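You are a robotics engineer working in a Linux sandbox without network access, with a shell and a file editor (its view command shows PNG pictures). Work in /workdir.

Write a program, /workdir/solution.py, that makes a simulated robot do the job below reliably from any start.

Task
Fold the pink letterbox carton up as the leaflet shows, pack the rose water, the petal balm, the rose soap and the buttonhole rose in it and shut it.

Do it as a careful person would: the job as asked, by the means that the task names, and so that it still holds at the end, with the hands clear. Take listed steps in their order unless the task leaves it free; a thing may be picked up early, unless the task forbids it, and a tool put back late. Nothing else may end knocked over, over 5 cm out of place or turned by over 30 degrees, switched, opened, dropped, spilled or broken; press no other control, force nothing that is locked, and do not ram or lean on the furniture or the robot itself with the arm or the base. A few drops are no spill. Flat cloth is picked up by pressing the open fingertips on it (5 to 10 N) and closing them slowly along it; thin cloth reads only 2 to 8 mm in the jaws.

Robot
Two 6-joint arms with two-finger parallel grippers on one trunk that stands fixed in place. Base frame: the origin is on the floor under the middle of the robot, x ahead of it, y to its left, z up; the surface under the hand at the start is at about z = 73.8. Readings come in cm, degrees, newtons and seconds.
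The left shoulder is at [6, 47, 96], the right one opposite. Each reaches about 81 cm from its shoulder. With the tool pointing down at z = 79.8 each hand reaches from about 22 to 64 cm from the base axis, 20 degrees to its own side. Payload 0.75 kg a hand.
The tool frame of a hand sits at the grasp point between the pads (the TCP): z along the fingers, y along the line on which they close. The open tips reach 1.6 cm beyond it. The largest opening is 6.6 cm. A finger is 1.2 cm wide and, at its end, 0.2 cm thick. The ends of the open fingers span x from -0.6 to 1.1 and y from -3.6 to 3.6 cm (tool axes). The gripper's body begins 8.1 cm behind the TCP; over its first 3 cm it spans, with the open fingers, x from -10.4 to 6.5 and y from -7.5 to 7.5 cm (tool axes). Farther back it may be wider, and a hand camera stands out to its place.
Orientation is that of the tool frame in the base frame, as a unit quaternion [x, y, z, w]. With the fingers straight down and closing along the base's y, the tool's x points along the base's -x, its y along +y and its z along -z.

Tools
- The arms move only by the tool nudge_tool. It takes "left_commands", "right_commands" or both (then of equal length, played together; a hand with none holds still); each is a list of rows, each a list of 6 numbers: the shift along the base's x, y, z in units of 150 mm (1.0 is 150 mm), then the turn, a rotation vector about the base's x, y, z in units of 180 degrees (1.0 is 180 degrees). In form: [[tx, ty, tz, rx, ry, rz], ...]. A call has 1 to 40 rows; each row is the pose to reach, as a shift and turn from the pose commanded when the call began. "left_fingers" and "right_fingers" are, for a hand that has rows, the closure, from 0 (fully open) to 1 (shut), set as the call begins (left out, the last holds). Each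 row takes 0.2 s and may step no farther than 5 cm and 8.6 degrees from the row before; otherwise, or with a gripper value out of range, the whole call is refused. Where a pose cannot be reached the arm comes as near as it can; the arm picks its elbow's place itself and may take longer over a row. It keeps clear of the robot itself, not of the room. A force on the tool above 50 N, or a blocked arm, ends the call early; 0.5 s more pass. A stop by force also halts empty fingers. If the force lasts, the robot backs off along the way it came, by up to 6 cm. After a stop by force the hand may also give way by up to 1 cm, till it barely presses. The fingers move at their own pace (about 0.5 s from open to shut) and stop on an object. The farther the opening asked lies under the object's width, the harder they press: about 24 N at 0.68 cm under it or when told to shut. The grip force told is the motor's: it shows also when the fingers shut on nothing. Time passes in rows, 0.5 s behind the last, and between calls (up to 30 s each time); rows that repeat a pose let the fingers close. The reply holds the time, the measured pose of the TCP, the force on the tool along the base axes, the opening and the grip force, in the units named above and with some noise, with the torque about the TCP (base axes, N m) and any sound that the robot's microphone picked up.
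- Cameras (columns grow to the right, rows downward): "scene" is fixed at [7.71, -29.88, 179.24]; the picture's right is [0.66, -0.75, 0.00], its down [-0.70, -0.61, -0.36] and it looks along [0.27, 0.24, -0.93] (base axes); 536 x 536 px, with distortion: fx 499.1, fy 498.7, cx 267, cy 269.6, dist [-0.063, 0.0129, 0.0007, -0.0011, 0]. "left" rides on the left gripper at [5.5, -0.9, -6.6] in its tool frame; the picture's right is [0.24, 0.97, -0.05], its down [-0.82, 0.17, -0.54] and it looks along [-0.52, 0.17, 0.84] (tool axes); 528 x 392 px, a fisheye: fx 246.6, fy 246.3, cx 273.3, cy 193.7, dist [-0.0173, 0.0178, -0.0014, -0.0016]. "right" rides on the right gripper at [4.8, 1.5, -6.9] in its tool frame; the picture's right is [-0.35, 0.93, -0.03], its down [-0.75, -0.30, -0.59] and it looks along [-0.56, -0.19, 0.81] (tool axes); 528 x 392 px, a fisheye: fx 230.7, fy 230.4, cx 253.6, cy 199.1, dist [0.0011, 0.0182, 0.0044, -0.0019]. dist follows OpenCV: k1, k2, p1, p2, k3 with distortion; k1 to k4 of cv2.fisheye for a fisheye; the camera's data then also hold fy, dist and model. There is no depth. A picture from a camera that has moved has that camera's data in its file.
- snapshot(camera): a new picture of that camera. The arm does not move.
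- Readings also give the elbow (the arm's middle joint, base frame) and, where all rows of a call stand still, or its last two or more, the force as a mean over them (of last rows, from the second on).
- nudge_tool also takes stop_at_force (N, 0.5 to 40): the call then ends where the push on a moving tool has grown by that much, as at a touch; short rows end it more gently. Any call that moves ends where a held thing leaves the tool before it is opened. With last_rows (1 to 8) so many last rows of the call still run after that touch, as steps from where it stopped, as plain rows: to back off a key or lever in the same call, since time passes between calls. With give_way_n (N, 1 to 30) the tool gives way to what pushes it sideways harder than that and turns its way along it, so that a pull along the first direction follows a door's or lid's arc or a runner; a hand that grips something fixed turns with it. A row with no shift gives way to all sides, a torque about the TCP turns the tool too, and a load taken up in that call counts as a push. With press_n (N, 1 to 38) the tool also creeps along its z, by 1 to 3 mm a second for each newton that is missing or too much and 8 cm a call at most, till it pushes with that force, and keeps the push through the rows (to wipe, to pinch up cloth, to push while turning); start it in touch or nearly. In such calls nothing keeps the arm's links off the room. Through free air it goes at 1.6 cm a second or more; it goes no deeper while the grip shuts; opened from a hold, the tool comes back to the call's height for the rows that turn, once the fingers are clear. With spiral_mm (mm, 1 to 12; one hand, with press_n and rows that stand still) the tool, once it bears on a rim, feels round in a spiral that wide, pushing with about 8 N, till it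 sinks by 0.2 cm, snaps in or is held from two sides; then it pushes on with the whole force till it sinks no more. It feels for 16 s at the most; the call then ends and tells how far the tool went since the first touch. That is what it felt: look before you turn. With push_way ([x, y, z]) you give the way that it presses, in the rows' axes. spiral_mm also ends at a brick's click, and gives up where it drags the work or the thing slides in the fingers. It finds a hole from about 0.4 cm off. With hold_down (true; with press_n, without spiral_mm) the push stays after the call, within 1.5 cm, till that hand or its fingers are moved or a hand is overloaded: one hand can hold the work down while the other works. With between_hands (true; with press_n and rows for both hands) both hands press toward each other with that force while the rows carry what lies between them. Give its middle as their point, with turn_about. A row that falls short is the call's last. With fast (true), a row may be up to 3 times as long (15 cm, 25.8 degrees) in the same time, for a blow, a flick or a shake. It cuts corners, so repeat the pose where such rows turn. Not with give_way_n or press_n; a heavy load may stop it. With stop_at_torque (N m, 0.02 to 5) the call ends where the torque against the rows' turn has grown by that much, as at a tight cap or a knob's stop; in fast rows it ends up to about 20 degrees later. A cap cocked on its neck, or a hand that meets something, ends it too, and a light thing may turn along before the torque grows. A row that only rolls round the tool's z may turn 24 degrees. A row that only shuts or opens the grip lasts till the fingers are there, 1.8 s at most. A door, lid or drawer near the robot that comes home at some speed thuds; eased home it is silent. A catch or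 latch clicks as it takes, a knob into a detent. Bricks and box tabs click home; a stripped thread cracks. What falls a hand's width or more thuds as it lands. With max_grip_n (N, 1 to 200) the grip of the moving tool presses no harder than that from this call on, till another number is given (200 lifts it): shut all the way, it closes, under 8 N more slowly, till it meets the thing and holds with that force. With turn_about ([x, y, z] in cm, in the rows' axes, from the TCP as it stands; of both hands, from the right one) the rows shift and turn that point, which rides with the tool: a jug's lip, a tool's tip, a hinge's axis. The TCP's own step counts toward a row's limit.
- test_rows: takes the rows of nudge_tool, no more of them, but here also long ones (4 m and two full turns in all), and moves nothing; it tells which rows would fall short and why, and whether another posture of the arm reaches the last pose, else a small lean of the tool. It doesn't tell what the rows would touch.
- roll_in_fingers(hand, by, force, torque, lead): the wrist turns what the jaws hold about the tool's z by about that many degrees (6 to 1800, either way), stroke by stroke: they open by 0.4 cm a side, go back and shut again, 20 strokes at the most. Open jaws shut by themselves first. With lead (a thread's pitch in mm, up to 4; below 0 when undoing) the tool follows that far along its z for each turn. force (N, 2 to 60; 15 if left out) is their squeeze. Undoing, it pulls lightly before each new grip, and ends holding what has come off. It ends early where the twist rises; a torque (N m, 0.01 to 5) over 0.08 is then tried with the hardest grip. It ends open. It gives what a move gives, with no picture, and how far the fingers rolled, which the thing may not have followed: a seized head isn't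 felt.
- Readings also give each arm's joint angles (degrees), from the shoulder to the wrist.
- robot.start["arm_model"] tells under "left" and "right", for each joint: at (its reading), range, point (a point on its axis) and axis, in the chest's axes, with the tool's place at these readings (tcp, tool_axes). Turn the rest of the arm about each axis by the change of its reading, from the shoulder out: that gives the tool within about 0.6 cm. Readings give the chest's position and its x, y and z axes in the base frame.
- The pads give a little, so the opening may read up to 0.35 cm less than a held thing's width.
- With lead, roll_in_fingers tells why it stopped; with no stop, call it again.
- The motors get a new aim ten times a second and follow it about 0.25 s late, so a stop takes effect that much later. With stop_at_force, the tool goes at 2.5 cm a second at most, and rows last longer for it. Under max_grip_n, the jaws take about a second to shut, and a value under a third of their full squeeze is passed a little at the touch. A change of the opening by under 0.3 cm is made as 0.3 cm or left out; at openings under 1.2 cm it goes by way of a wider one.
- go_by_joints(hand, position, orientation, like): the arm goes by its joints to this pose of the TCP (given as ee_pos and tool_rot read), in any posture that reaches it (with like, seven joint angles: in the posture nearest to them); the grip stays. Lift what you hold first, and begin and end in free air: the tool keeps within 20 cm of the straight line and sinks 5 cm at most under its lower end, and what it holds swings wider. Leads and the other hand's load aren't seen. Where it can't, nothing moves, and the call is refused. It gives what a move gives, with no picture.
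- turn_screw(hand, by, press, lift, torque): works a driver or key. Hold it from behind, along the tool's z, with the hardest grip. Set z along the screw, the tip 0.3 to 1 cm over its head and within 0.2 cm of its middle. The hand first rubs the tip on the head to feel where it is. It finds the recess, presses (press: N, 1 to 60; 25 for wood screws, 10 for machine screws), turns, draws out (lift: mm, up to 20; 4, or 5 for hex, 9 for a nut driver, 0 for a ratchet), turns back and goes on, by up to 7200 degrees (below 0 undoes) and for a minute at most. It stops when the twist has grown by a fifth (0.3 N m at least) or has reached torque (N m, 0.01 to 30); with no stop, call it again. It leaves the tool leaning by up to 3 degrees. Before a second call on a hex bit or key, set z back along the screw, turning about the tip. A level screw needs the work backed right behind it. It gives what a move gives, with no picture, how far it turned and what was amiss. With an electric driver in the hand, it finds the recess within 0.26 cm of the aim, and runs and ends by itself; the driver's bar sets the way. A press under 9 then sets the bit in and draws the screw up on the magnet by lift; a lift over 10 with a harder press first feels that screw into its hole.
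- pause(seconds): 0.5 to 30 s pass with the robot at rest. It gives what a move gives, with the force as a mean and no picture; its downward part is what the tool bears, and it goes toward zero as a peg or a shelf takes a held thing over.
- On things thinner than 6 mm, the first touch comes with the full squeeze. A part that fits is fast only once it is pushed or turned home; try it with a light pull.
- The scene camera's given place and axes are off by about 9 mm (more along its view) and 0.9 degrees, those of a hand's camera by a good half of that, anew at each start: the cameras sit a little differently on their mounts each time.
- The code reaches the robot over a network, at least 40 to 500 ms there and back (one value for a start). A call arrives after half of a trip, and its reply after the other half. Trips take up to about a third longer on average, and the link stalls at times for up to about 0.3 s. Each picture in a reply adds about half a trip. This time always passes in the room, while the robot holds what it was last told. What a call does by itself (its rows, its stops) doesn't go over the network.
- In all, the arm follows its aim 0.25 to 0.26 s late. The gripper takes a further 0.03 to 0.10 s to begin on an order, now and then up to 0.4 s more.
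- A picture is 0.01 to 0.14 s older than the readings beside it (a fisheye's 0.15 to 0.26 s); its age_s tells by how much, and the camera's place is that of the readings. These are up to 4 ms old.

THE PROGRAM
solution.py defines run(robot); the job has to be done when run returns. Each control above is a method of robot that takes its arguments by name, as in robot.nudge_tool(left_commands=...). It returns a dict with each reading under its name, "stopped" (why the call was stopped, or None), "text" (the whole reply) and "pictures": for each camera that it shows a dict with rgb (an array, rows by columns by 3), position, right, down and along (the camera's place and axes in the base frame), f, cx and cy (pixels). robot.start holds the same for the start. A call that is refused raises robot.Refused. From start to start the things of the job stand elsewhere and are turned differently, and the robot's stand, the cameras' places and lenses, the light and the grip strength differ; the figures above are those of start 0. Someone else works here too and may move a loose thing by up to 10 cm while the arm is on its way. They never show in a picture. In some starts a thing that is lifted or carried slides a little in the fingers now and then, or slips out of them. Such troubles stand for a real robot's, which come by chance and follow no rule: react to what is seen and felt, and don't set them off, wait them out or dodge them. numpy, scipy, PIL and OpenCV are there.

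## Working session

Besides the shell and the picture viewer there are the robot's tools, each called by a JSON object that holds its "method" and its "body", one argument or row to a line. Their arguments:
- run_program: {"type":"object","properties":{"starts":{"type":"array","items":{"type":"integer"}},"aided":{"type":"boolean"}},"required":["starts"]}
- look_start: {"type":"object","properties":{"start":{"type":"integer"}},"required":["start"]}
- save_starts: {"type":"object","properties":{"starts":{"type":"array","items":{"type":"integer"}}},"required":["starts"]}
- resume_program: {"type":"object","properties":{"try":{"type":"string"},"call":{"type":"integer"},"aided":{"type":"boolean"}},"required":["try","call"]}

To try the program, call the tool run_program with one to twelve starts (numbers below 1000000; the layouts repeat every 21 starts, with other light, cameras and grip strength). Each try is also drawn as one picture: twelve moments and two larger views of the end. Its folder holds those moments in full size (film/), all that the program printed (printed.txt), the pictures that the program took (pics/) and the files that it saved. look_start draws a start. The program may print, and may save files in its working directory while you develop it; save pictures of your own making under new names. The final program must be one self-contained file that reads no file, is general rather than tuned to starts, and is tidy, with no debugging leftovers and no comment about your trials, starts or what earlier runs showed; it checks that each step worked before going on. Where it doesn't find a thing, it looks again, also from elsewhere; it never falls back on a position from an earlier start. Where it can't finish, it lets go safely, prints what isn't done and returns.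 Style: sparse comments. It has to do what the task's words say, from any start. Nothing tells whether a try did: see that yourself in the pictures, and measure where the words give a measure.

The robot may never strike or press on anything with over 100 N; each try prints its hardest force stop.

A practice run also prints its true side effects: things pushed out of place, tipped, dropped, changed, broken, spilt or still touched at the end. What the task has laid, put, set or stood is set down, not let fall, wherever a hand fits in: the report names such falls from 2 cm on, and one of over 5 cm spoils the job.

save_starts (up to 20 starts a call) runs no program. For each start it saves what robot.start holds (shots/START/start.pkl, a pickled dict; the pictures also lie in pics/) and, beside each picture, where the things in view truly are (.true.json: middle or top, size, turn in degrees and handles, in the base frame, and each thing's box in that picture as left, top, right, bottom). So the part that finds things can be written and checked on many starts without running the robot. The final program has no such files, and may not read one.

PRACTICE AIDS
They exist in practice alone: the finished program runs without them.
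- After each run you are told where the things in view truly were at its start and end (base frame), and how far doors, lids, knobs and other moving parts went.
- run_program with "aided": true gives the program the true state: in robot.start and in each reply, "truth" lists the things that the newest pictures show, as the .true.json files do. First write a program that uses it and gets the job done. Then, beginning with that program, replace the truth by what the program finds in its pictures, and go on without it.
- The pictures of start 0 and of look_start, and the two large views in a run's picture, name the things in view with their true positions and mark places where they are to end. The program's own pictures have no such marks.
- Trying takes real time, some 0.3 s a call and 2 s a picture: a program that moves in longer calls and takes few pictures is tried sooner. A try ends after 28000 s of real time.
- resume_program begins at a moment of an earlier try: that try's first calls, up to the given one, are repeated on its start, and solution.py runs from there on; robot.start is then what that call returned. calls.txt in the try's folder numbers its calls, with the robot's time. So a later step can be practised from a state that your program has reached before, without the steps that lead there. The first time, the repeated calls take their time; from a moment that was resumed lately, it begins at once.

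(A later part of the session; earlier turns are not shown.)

```bash
cd /workdir; cat n.sh; cat dev/showu.py
```

```text
#!/bin/bash
# notable lines of a run
for d in /workdir/runs/$1*; do echo "== $(basename $d) $(grep -oE '^[0-9]+s [a-z ]+' $d/trace.txt | cut -d' ' -f2,4 | uniq -c | awk '$1>2 || ($1==2 && $2!~/fold|bend|crease|lock/) {printf "%sx%s ",$1,$2}')"; python3 - $d/trace.txt "${2:-150}" <<'P'
import sys,re,collections
L=[l.rstrip() for l in open(sys.argv[1])]; w=int(sys.argv[2]); prev=None; seen=set()
for i,l in enumerate(L):
    if l.startswith('CHECKPOINT'): continue
    step=re.match(r'\d+s ',l); nxt=L[i+1] if i+1<len(L) else ''
    if l.startswith(('  level','  side','cal ')) or 'click' in l: continue
    if l.startswith('  GIFT ERR'):
        k=re.sub(r'[-\d. ]+','',l)[:30]
        if k in seen: continue
        seen.add(k); l=l.replace('array','').replace('  ',' ')
    if step and not re.search(r'ERR \[|tilt',l) and not re.match(r'[a-z]',L[i-1]): continue
    m=re.match(r'  \[\d+\].*err \[(.*)\]',l)
    if m and max(abs(float(x)) for x in m[1].split())<0.6: continue
    print(l[:w])
P
done
import sys
from lib import *
run,a,b=sys.argv[1],int(sys.argv[2]),int(sys.argv[3]); hands=sys.argv[4:] or ['left']
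lk=looks(run,'track')
for n,name,last,arms,t in log(run):
    if a<=n<=b:
        k=[k for k in lk if k['n']<=n][-1]; o,yaw,ang=k['found']; c=Carton(o,yaw)
        if k['n']==n: print(n,'look',o.round(1),round(yaw,1),{x:round(v) for x,v in ang.items() if x in os.environ.get('K','back lid flap wing+ wing-').split()})
        if name=='snapshot': continue
        s=f'{n} {name[:5]}'
        for h in hands:
            sent,aim,pose=arms[h]
            z=pose[1][:,2]@c.R; tip=pose[0]+pose[1]@TIP
            s+=f" | {h[0]} tip{(tip if os.environ.get('B') else c.local(tip)).round(1)} e{((pose[0]-aim[0])@c.R).round(1)} z{(pose[1][:,2] if os.environ.get('B') else z).round(2)} F{(vec(*last[h+'_ft_force'])@c.R).round(0)} o{last[h+'_opening']} g{last[h+'_finger_force']}"
        print(s.replace('  ',' '), 'STOP' if last['stopped'] else '')
```

```bash
cd /workdir && ls runs | grep '^114'; d=$(ls -d runs/114* | head -1); ls $d; ls $d/film; ls $d/pics | tail -20; cat $d/printed.txt
```

```text
114_start4208
114_start6313
114_start8402
114_start8404
114_start8405
114_start8406
114_start8408
114_start8409
114_start8410
114_start8412
114_start8414
114_start8418
calls.txt
film
film.png
pics
printed.txt
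solution.py
00_0s.png
01_86s.png
02_164s.png
03_222s.png
04_369s.png
05_523s.png
06_617s.png
07_765s.png
08_915s.png
09_1013s.png
10_1091s.png
11_1135s.png
469_right.json
469_right.png
474_scene.json
474_scene.png
475_left.json
475_left.png
476_right.json
476_right.png
483_scene.json
483_scene.png
484_left.json
484_left.png
485_right.json
485_right.png
492_scene.json
492_scene.png
493_left.json
493_left.png
494_right.json
494_right.png
The carton is folded, packed and shut.
```

```bash
cd /workdir && cat src/l_run.py; cat src/i_fold.py
```

```text
# ---------------------------------------------------------------- the job

def fold(job):
    near, far = job.near, -job.near
    slide(job, 0)
    for s in (far, near):
        raise_side(job, s)
    for s in (near, far):
        fold_ear(job, 'front', s)
    fold_front(job)
    slide(job, 1)
    for s in (near, far):
        fold_ear(job, 'back', s)
    raise_back(job)
    for s in (near, far):
        bend_wing(job, s)
    bend_flap(job)
    for s in (far, near):
        crease_wing(job, s)


def run(robot):
    rig = Rig(robot)
    try:
        job = Job(rig, calibrate(rig))
    except (Failed, Missed) as why:
        print(f'Nothing is done: {why}.')
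        return
    steps = {'folding the carton': fold, 'packing the gifts': pack, 'shutting the lid': shut_lid}
    for k, step in enumerate(steps.values()):
        try:
            step(job)
        except (Failed, Missed) as why:
            print(f'Not done: {", ".join(list(steps)[k:])} ({why}).')
            with suppress(Missed):
                job.back_off()
            return
    print('The carton is folded, packed and shut.')
# ---------------------------------------------------------------- folding

FRONT_SHUT = {'front': 89.5, 'top': 85, 'inner': 94}
FRONT_SPRUNG = {'front': 51, 'top': 50, 'inner': 55}


def sign(s):
    return '+' if s > 0 else '-'


def facing(normal, toward):
    """Tool axes with the jaws closing along the normal."""
    z = unit(toward - normal * (toward @ normal))
    return np.column_stack([np.cross(normal, z), normal, z])


def pry(job, hand, edge, way, force, arc, attempt):
    """Catch an edge that lies on the table with one pad and lift it along an arc of (rise, advance, tilt)."""
    def pad(advance, rise=0.0, tilt=10, push=(0, 0, 0)):
        return job.tip(edge + advance * w + rise * UP, way * tilt, -2.97 * way, push)

    w, gap, force = way * Y, 0.6 + 0.3 * attempt, force * (1 + attempt / 3)
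    across = np.cross(UP, unit((edge - job.carton.local(shoulder(hand.name))) * [1, 1, 0]))
    across *= 2 * np.sign(across @ w)
    hand.travel(pad(-gap, 2), pad(-gap, 1), jaws=5.94)
    free = hand.arm.lag[2]
    hand.move(pad(-gap), pad(-gap, -0.4, push=-8 * UP), step=0.4)
    edge = edge + np.clip(hand.arm.lag[2] - 0.4 - free, -1, 0.1) * UP
    for _ in range(5):
        hand.move(pad(-gap), pad(-gap, 1), pad(-gap), pad(-gap, push=-3 * UP), pad(-gap, push=3 * w - 3 * UP), pad(0, push=3 * w - 3 * UP),
                  pad(0, push=max(4, force) * w - 2 * UP + across), step=0.4, braced=True)
        jammed = hand.arm.load > 11 and hand.arm.lag @ job.carton.R @ w < -0.25
        if not jammed:
            break
        edge = edge + 0.12 * UP
    hand.move(*[pad(0, push=force * w - UP + across)] * 2, *[pad(d, h, tilt, force * w + across) for h, d, tilt in arc],
              step=arc[-1][0] / 17, rest=8, jaws=0, grip=force + 1.5)
    return pad


def hold_blank(job):
    job.rear.hold_down((0, 6, 0), frame(lean(-Y, 35), Y))


def hold_tray(job):
    job.fore.hold_down((0, 0, 0), job.axes(lean(vec(-0.4 * job.near, 1, 0), 22)))


def behind_side(job, s, a, r=4.5, inward=0, down=0, yaw=0):
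    """Waypoint with the open jaws astride a side that stands at an angle; the outer pad is on it, unless the push is outward."""
    wall = 'side' + sign(s)
    p = FLAT.folded({wall: a}).on(wall, (10.15 + r) * s, -6.2, -HALF) + 0.6 * sin(yaw) * s * X
    R = facing(-job.near * s * rot(UP, s * yaw) @ X, lean(Y, 18 - yaw / 8 + (s != job.near) * max(0, 70 - a) / 8))
    return tip_at(p, R, (2.36 if inward < 0 else -2.64) * job.near, (-inward * s, 0, -down))


def square_side(job, s):
    """Rock a side out and in, so that its ear's tip neither sticks in a slot nor rises into the inner wall's way."""
    hand = job.fore
    hand.travel(behind_side(job, s, 70, 5.8), height=9, step=2, jaws=5.3)
    hand.move(*[behind_side(job, s, a, 4.2, push) for a, push in ((72, 0), (84, -0.5), (72, 0), (100, 3), (100, 3), (72, 0))], braced=True)


def raise_side(job, s):
    """Break a side's crease by its ear, then fold it far enough over that it springs back to upright."""
    hand, wall, ear, behind = job.fore, 'side' + sign(s), 'front ear' + sign(s), partial(behind_side, job, s)

    def by_ear(a, force=0):
        shape = FLAT.folded({wall: a, ear: 72})
        p = shape.on(ear, 13.8 * s, -11.4)
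        R = facing(-job.near * shape.poses[ear][1][:, 2], rot(Y, -0.45 * s * a) @ lean(Y, 18))
        return tip_at(p, R, 0, force * unit(np.cross(-s * Y, p - 10.15 * s * X)))

    def start(attempt):
        hold_blank(job)
        if job.angle(ear) < 20:
            pad = pry(job, hand, vec(12.6 * s, -13.8, 0), 1, 2, ((1.04, 0.09, 10), (1.85, 0.29, 16), (2.63, 0.61, 23), (3.18, 0.91, 28)), attempt)
            hand.move(pad(-1, 3, 28), jaws=5.94, braced=True)
        else:
            hand.travel(job.tip((12.6 * s, -14.8, 3), 28, -2.97), jaws=5.94)
        hand.move(*[job.tip((12.6 * s, y, 1.1), 28, -2.97) for y in (-14.8, -12.8)], by_ear(0))
        hand.pinch(grip=14)
        hand.move(*[by_ear(a, 5) for a in (3, 10, 20, 30)], *[by_ear(a, 4) for a in (40, 50, 65)], step=0.6, rest=8, braced=True)
        hand.move(by_ear(45), braced=True)
        hand.let_go(1.7, hand.here(back=4), hand.here(back=4, up=4))

    def overfold(attempt):
        hold_blank(job)
        now = job.angle(wall)
        hand.travel(behind(now - 14, 5.8), height=10, step=1.5, jaws=5.3)
        hand.move(*[behind(a, r, 3) for a, r in ((15, 4.5), (35, 4.3), (50, 4), (70, 3.5)) if a > now - 25], behind(86, 3, 3), braced=True)
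        if job.angle(ear) > 0:
            hand.move(*[behind(88, 3, 3, yaw=yaw) for yaw in (30, 55, 76)], rest=3, braced=True)
            hand.move(*[behind(88, 3, 3, yaw=yaw) for yaw in (55, 30)], braced=True)
        end = 158 + 4 * attempt
        hand.move(behind(90, 4.5, 3), behind(110, 4.5, 4, 2), behind(125, 4.5, 5, 5), behind(142, 4.5, 5, 11), behind(end, 4.5, 5, 18),
                  step=0.6, braced=True)
        short = hand.arm.lag[2]
        hand.move(behind(end, 4.5, 5, 18 + np.clip(12 * short, -6, 12)), rest=22, braced=True)
        hand.move(*[behind(a) for a in (140, 120, 100, 80, 65)], braced=True)
        hand.move(hand.here(up=7), step=2)

    job.insist('lift a side', start, lambda: job.angle(wall) > 15, {wall: 28, ear: 40})
    job.insist('stand a side up', overfold, lambda: job.angle(wall) > 84, {wall: 91, ear: -30, 'back ear' + sign(s): -38})


def fold_ear(job, end, s):
    """Sweep an ear in, far enough that it springs back to square."""
    wall, ear = 'side' + sign(s), f'{end} ear' + sign(s)
    hand, k, hold = (job.fore, -1, lambda: hold_blank(job)) if end == 'front' else (job.rear, 1, lambda: press_front_wall(job))

    def behind(a, jaws=3):
        yaw = np.clip(0.75 * a, -10, 97)
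        R = frame(lean(-k * Y, 8 + max(a, 0) / 11), vec(-s * sin(yaw), k * cos(yaw), 0))
        return tip_at(FLAT.folded({wall: 88, ear: a}).on(ear, 11.2 * s, 12.1 * k, -0.25), R, jaws / 2 * k * s)

    def sweep(attempt):
        hold()
        start = min(job.angle(ear) - 20, 55)
        hand.travel(behind(start, 5), jaws=5)
        hand.move(*[behind(a) for a in (0, 25, 50, 70, 90, 110, 130, 153 + 7 * k + 5 * attempt) if a > start], jaws=3, rest=20)
        hand.move(*[behind(a) for a in (120, 95, 72)], step=1.5)
        if end == 'front':
            square_side(job, s)
        hand.move(hand.here(up=9), step=2)

    job.insist(f'fold a {end} ear in', sweep, lambda: job.angle(ear) > 78 + 4 * k, {ear: 86} | ({wall: 88} if end == 'front' else {}))


def fold_front(job):
    """Raise the front wall and roll its top and inner wall in over the ears until the tabs click into their slots."""
    hand, rear, x, locked = job.fore, job.rear, -6.8 * job.near, []

    def curled(a, t):
        return FLAT.folded({'front': a, 'top': t / 2, 'inner': t / 2})

    def by_end(a, t):
        shape = curled(a, t)
        return tip_at(shape.on('inner', 0, -17.6), job.axes(shape.poses['inner'][1][:, 1]))

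    def behind(a, t, off=0):
        return job.tip(curled(a, t).on('inner', x, -16.5, -0.2) - off * Y, 48, 1.8)

    def astride(a, height, tilt, down=0, off=0, jaws=3.6):
        """Waypoint with the outer fingertip on the front wall, while the other one bears on the inner wall."""
        return job.tip(curled(a, 0).on('front', x, -8.15 - height, -HALF) - off * Y, tilt, -jaws / 2, vec(0, down / 3, -down))

    def over_top(y, height, down=0):
        """The back of the lower finger lies level here; a fingertip would wedge itself into the crease."""
        return job.tip((-x, y, height), -70, 0, vec(0, down / 6, -down))

    def start(attempt):
        hold_blank(job)
        if job.angle('front', 'top', 'inner') < 15:
            pad = pry(job, hand, vec(0, -19.3, 0), 1, 7, ((1, 0.05, 10), (2, 0.3, 10), (2.9, 0.7, 10), (3.5, 1.2, 10), (3.9, 2, 14)), attempt)
            hand.move(pad(-1, 3, 30), jaws=5.94, braced=True)
        else:
            hand.travel(job.tip((0, -20.3, 3), 30, -2.97), jaws=5.94)
        hand.move(*[job.tip((0, y, 0.75), 35, -2.97) for y in (-20.3, -18.5)], by_end(2, 50), step=0.7)
        hand.pinch(grip=20)
        hand.move(by_end(30, 40), by_end(50, 40), by_end(70, 35), by_end(85, 25), step=0.6, rest=5)
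        hand.move(by_end(65, 45), by_end(45, 65), by_end(42, 45))
        hand.let_go(3, hand.here(back=4.5))

    def roll(attempt):
        hold_blank(job)
        now, curl = job.angle('front') - 3, job.angle('top', 'inner')
        if curl < 70:
            for s in (1, -1) * bool(attempt):
                hand.travel(behind_side(job, s, 80, 13), height=13, jaws=5.3)
                square_side(job, s)
            hand.travel(behind(now, curl, off=5), height=12, jaws=3.6)
            hand.move(behind(now, curl), behind(60, 30), behind(80, 40), astride(90, 4.6, 48, 2), step=0.7, braced=True)
        else:
            hand.travel(astride(now, 6.5, 60, off=2.5), height=12, jaws=3.6)
            hand.move(astride(now, 4.2, 60), astride(70, 4, 50, 1), step=0.7, braced=True)
        hand.move(astride(90, 3.8, 35, 5), astride(90, 3.2, 15, 6), astride(90, 2.6, 0, 6), step=0.5, braced=True)
        hand.move(astride(90, 2.2, -8, 5, off=0.45, jaws=2.9), other=[rear.here(push=-12 * UP)], step=0.5, jaws=2.9)
        for tilt in (6, 10, 14):
            # As the hand tips back, the inner pad lifts the tabs over the bottom.
            hand.move(hand.here(), job.tip((x, -7.6, 1.7), -7), job.tip((x, -7.9, 2), tilt), job.tip((x, -7.8, 2)), step=0.3, rest=2, jaws=0)
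            if 0.6 < hand.arm.opening < 1.25:
                return
        raise Missed('the inner wall does not go in')

    def lock(attempt):
        job.rig.heard = ''
        if front_stands(job):
            hand.hold_front_wall(x)
        else:
            roll(attempt)
        hand.holds = 'wall'
        rear.release()
        rear.travel(over_top(2, 8), over_top(-9.3, 7.3), height=10, step=2, jaws=0)
        hand.ease_grip(6)
        rear.move(over_top(-9.3, 6.3), over_top(-9.3, 5.8, 28), other=[hand.here(), hand.here(push=-12 * UP)], step=0.4)
        for _ in range(6):
            # Between the pads the tabs only creep into their slots; once they are in, they snap home as the jaws open.
            if 'click' not in job.rig.heard:
                job.rig.call('pause', seconds=4)
        hand.release()
        job.rig.call('pause', seconds=6)
        rear.move(over_top(-9.3, 6), over_top(-9.3, 7.5), over_top(0, 9), over_top(0, 13), step=1.5)
        locked.append('click' in job.rig.heard or len(locked) > 1)

    job.insist('lift the front wall', start, lambda: job.angle('front') > 22, {'front': 38, 'top': 18, 'inner': 14})
    job.insist('lock the front wall', lock, lambda: front_stands(job) and any(locked[-1:]), FRONT_SHUT, FRONT_SPRUNG)
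    job.carton = job.carton.folded({name + s: 90 for name in ('side', 'front ear') for s in '+-'})


def front_stands(job):
    return job.angle('front') > 82 and job.angle('top', 'inner') > 165


def press_front_wall(job):
    job.fore.hold_front_wall()
    job.fore.move(job.fore.here(push=-12 * UP))


def by_flap(job, back, lid, flap, along=2.7, x=0.0, lift=0.0):
    """Waypoint with the jaws on the flap; the lid's angle counts from the table."""
    shape = FLAT.folded({'back': back, 'lid': lid - back, 'flap': flap})
    return tip_at(shape.on('flap', x * job.near, 28.7 + along), job.axes(-shape.poses['flap'][1][:, 1]), 0, lift * UP)


def take_flap(job, x=0.0):
    now = job.angle('back'), job.angle('back', 'lid'), job.angle('flap')
    job.rear.travel(by_flap(job, *now, 8, x), by_flap(job, *now, x=x), height=12, step=2, jaws=5.5)
    job.rear.pinch()


def raise_back(job):
    """Pull the back wall up by the lid, which breaks the creases of both."""
    hand, x = job.rear, -4 * job.near

    def pull(attempt):
        hold_tray(job)
        if job.angle('back', 'lid', 'flap') > 40:
            take_flap(job, 6)
        else:
            if job.angle('back', 'lid') < 4:
                arc = [(h, h * h / 38, max(10, 3.5 * h - 21)) for h in (1, 2, 4, 6, 8, 10, 12, 14)]
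                pad = pry(job, hand, vec(x, 33.2, 0), -1, 3, arc, attempt)
                hand.move(*[hand.here()] * 3, pad(-5.3, 16.2, 28), pad(-1, 1, 35), jaws=5.94, braced=True)
            else:
                hand.travel(job.tip((x, 34.2, 1), -35, 2.97), height=14, jaws=5.94)
            hand.move(job.tip((x, 31.7, 1), -40, 2.97), by_flap(job, 0, 20, 25, x=-4), by_flap(job, 0, 35, 10, x=-4), by_flap(job, 0, 50, 0, x=6))
            hand.pinch()
        hand.move(by_flap(job, 0, 70, 0, x=6), by_flap(job, 0, 88, 0, x=6))
        hand.move(*[by_flap(job, a, 88, 0, x=6, lift=6 * cos(a)) for a in (10, 30, 50)], by_flap(job, 70, 100, -12, x=6, lift=5),
                  by_flap(job, 86, 108, -22, x=6, lift=8), step=0.6, rest=10)
        hand.move(by_flap(job, 60, 90, 0, x=6), by_flap(job, 48, 70, 0, x=6), by_flap(job, 45, 60, 0, x=6), step=1.5)
        hand.let_go(OPEN, hand.here(back=5))

    job.insist('raise the back wall', pull, lambda: job.angle('back') > 20, {'back': 37, 'lid': 23, 'flap': 0})


def bend_wing(job, s):
    """Pinch a wing of the raised lid and roll it in."""
    hand, wing = job.rear, 'wing' + sign(s)

    def on_wing(a, r=3.1, back=0):
        t, R = FLAT.folded(job.carton.angles).poses['lid']
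        out, tilt = vec(s * cos(a), 0, sin(a)), 6 + a / 10
        return tip_at(t + R @ (vec(9.7 * s, 25.1 + back, 0) + r * out), R @ frame(-cos(tilt) * Y - sin(tilt) * out, s * job.near * out))

    def roll(attempt):
        hold_tray(job)
        now = job.angle(wing)
        hand.travel(on_wing(now, 3.6, 8), on_wing(now, 3.6, 5), on_wing(now), height=22, step=2, jaws=OPEN)
        hand.pinch()
        hand.move(*[on_wing(a) for a in range(25, 126, 25) if a > now], rest=10)
        hand.move(on_wing(100), on_wing(75))
        hand.move(on_wing(75), on_wing(70, 3.6, 8), step=2.5, jaws=2)

    job.insist('bend a wing in', roll, lambda: job.angle(wing) > 50, {wing: 68, 'back': 37, 'lid': 23})


def bend_flap(job):
    """Fold the flap in while laying the lid back. The flap stays springy, for that is what keeps the lid shut."""
    hand = job.rear

    def fold(attempt):
        hold_tray(job)
        take_flap(job)
        lowering = [by_flap(job, *shape) for shape in ((18, 38, 18), (3, 15, 45)) if shape[1] < job.angle('back', 'lid')]
        hand.move(*lowering, by_flap(job, 0, 3, 75), by_flap(job, 0, 1, 100), by_flap(job, 0, 1, 122 + 4 * attempt), rest=15)
        hand.move(by_flap(job, 0, 1, 100), by_flap(job, 0, 2, 75))
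        hand.let_go(3, by_flap(job, 0, 2, 75, 11))

    job.insist('bend the flap in', fold, lambda: job.angle('flap') > 56 and job.angle('back', 'lid') < 28, {'back': 1, 'lid': 8, 'flap': 66})


def crease_wing(job, s):
    """Press a wing over on to the lying lid, so that it springs back to square."""
    hand, wing = job.rear, 'wing' + sign(s)

    def outside(out, height, down=0.0, above=0.0):
        R = frame(lean(s * X, np.degrees(np.arcsin((height - 0.6) / 6))), Y)
        return tip_at(vec((9.7 + out) * s, 22.5, HALF + height + above), R, 3 * np.sign(s * R[0, 1]), -down * UP)

    def behind(a, down=0.0):
        return outside(3.2 * cos(a), 3.2 * sin(a) + 0.2, down)

    def press(attempt):
        hold_tray(job)
        hand.travel(outside(3.3, 3, above=7), outside(3.3, 3), step=1.5, jaws=6)
        hand.move(*[behind(a) for a in (70, 90, 110, 130, 150)], behind(170, 3 + 6 * attempt), step=0.7, rest=20)
        hand.move(behind(140), behind(110), behind(85), outside(1, 3, above=9), step=1.5)

    job.insist('crease a wing', press, lambda: job.angle(wing) > 84, {wing: 93, 'lid': 5})
```

```bash
cd /workdir && for d in runs/114*; do echo "$d: $(ls $d/pics | grep scene.png | tail -8 | tr '\n' ' ')"; cat $d/printed.txt; done; cat src/k_*.py
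```

```text
runs/114_start4208: 429_scene.png 445_scene.png 452_scene.png 456_scene.png 467_scene.png 474_scene.png 483_scene.png 492_scene.png 
The carton is folded, packed and shut.
runs/114_start6313: 426_scene.png 443_scene.png 450_scene.png 454_scene.png 465_scene.png 472_scene.png 481_scene.png 490_scene.png 
The carton is folded, packed and shut.
runs/114_start8402: 432_scene.png 447_scene.png 454_scene.png 458_scene.png 469_scene.png 476_scene.png 485_scene.png 494_scene.png 
pack: the jaws shut to 0.03 cm
The carton is folded, packed and shut.
runs/114_start8404: 394_scene.png 410_scene.png 417_scene.png 421_scene.png 432_scene.png 439_scene.png 448_scene.png 457_scene.png 
make room: the jaws shut to 0.0 cm
The carton is folded, packed and shut.
runs/114_start8405: 480_scene.png 495_scene.png 501_scene.png 505_scene.png 516_scene.png 523_scene.png 532_scene.png 541_scene.png 
The carton is folded, packed and shut.
runs/114_start8406: 514_scene.png 529_scene.png 535_scene.png 539_scene.png 550_scene.png 557_scene.png 566_scene.png 575_scene.png 
The carton is folded, packed and shut.
runs/114_start8408: 432_scene.png 448_scene.png 455_scene.png 459_scene.png 470_scene.png 477_scene.png 486_scene.png 495_scene.png 
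The carton is folded, packed and shut.
runs/114_start8409: 443_scene.png 457_scene.png 464_scene.png 468_scene.png 479_scene.png 486_scene.png 495_scene.png 504_scene.png 
lift a side: the jaws shut to 0.75 cm
The carton is folded, packed and shut.
runs/114_start8410: 436_scene.png 451_scene.png 458_scene.png 462_scene.png 473_scene.png 480_scene.png 489_scene.png 498_scene.png 
The carton is folded, packed and shut.
runs/114_start8412: 429_scene.png 445_scene.png 451_scene.png 455_scene.png 466_scene.png 473_scene.png 482_scene.png 491_scene.png 
The carton is folded, packed and shut.
runs/114_start8414: 485_scene.png 501_scene.png 508_scene.png 512_scene.png 523_scene.png 530_scene.png 539_scene.png 548_scene.png 
lift a side: the jaws shut to 0.65 cm
make room: the jaws shut to 2.38 cm
The carton is folded, packed and shut.
runs/114_start8418: 422_scene.png 436_scene.png 443_scene.png 447_scene.png 458_scene.png 465_scene.png 474_scene.png 483_scene.png 
The carton is folded, packed and shut.
# ---------------------------------------------------------------- shutting the lid

def raise_lid(job):
    """Lift the lid by its flap, scoop the shut fingers under it and push the back wall up."""
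    hand = job.rear

    def under_lid(a, r):
        return job.tip((0, 13.45 + r * cos(a), 0.4 + r * sin(a)), -48)

    def behind_wall(a, tilt, force=0):
        return job.tip(FLAT.folded({'back': a}).on('back', 0, 12.35, -0.3), -tilt, 0, -force * Y)

    def lift(attempt):
        job.fore.hold_front_wall()
        take_flap(job)
        hand.move(*[by_flap(job, 0, a, 54, x=3) for a in (25, 50, 70 + 4 * attempt)], step=1.5, rest=5)
        hand.move(by_flap(job, 0, 50, 58, x=3), by_flap(job, 0, 25, 85), step=1.5)
        hand.move(by_flap(job, 0, 22, 66), step=1.5)
        hand.let_go(3, by_flap(job, 0, 22, 66, 8))

    def scoop(attempt):
        job.fore.hold_front_wall()
        hand.travel(job.tip((0, 35, 10), -40), job.tip((0, 32, 2.5), -48), under_lid(8, 13), height=13, step=1.5, jaws=0)
        hand.move(under_lid(25, 13), under_lid(45, 12.5), under_lid(70, 10), under_lid(82, 6), job.tip((0, 15.3, 2), -48),
                  job.tip((0, 14.6, 0.7), -45), job.tip((0, 13, 0.7), -45))
        hand.move(behind_wall(20, 45, 1), behind_wall(45, 48, 1), behind_wall(72, 55, 2), behind_wall(86, 58, 2), step=0.6, rest=10, braced=True)
        hand.move(behind_wall(60, 55), behind_wall(40, 55), job.tip((0, 17, 6), -65), step=1.2, braced=True)

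    if job.angle('back', 'lid') < 14:
        job.insist('lift the lid', lift, lambda: job.angle('back', 'lid') > 11, {'back': 2, 'lid': 20, 'flap': 64})
    if job.angle('back') < 22:
        job.insist('push the back wall up', scoop, lambda: job.angle('back') > 22, {'back': 35, 'lid': 31})


def shut_lid(job):
    """The rear hand brings back wall and lid over with its open jaws; the fore hand tucks the flap in and presses the lid home."""
    fore, rear = job.fore, job.rear

    def at(y, z, tilt=50, down=0):
        return job.tip((0, y, z), tilt, 0, -down * UP)

    def behind(a, tilt, force=0):
        return job.tip(FLAT.folded({'back': a}).on('back', 0, 12.15, -0.3), -tilt, OPEN / 2, -force * Y)

    def on_flap(ajar, flap, force, along=3.7, off=0):
        shape = FLAT.folded({'back': 87, 'lid': 93 - ajar, 'flap': flap})
        return job.tip(shape.on('flap', 0, 28.7 + along, -0.35 - off), 50, 0, force * Y)

    def shut(attempt):
        raise_lid(job)
        fore.release()
        fore.travel(at(-11, 4), at(-8.6, 4), step=1.5, jaws=0)
        if attempt:
            rear.travel(at(24, 8, -70), height=12)
        rear.move(*[at(16.5, 6.8, -74)] * 2, behind(48, 74), jaws=OPEN)
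        rear.move(behind(70, 72, 1), behind(82, 62, 1), behind(84, 45, 1), behind(85, 32), step=0.6, braced=True)
        fore.move(at(-12, 5), at(-13, 10))
        job.look({'back': 86.5, 'lid': 70.5, 'flap': 64})
        ajar, flap = 180 - job.angle('back', 'lid'), job.angle('flap')
        if not 16 < ajar < 32:
            raise Missed('the lid does not come down')
        fore.move(on_flap(ajar, flap - 3, 0, off=1), on_flap(ajar, 80, 1), step=0.8)
        fore.move(on_flap(ajar, 95, 1.5), on_flap(23, 112, 2), other=[behind(86, 32, 1), behind(86, 31, 2)], step=0.5)
        fore.move(on_flap(18, 112, 2, 3.3), on_flap(13, 104, 2, 2.5), other=[behind(86, 26, 2), behind(87, 21, 2)], step=0.4)
        fore.move(at(-9, 7, 45), at(-9, 11, 45), at(-5.5, 11, 45), at(-5.8, 5.6, 45), at(-5.8, 5.6, 45, 1.5), step=0.8, rest=3)
        rear.move(behind(70, 30), at(18, 16, -30))
        fore.move(at(-6, 8, 45), at(-13, 15, 45))

    job.insist('shut the lid', shut, lambda: job.angle('back', 'lid') > 175 and job.angle('back') > 80,
               {'back': 88, 'lid': 92, 'flap': 87}, {'back': 50, 'lid': 52, 'flap': 45})
```

```bash
cd /workdir && python3 - <<'P'
import glob,cv2,numpy as np,os
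T=[]
for d in sorted(glob.glob('runs/114*')):
    f=sorted(glob.glob(d+'/pics/*_scene.png'))[-5]
    im=cv2.imread(f)[110:390,60:340]
    im=cv2.resize(im,(420,420),interpolation=cv2.INTER_CUBIC)
    cv2.putText(im,d[-4:],(5,20),0,0.7,(0,255,255),2)
    T.append(im)
cv2.imwrite('v/m114_packed.png',np.vstack([np.hstack(T[i:i+4]) for i in (0,4,8)]))
P
```

```text
(no output)
```

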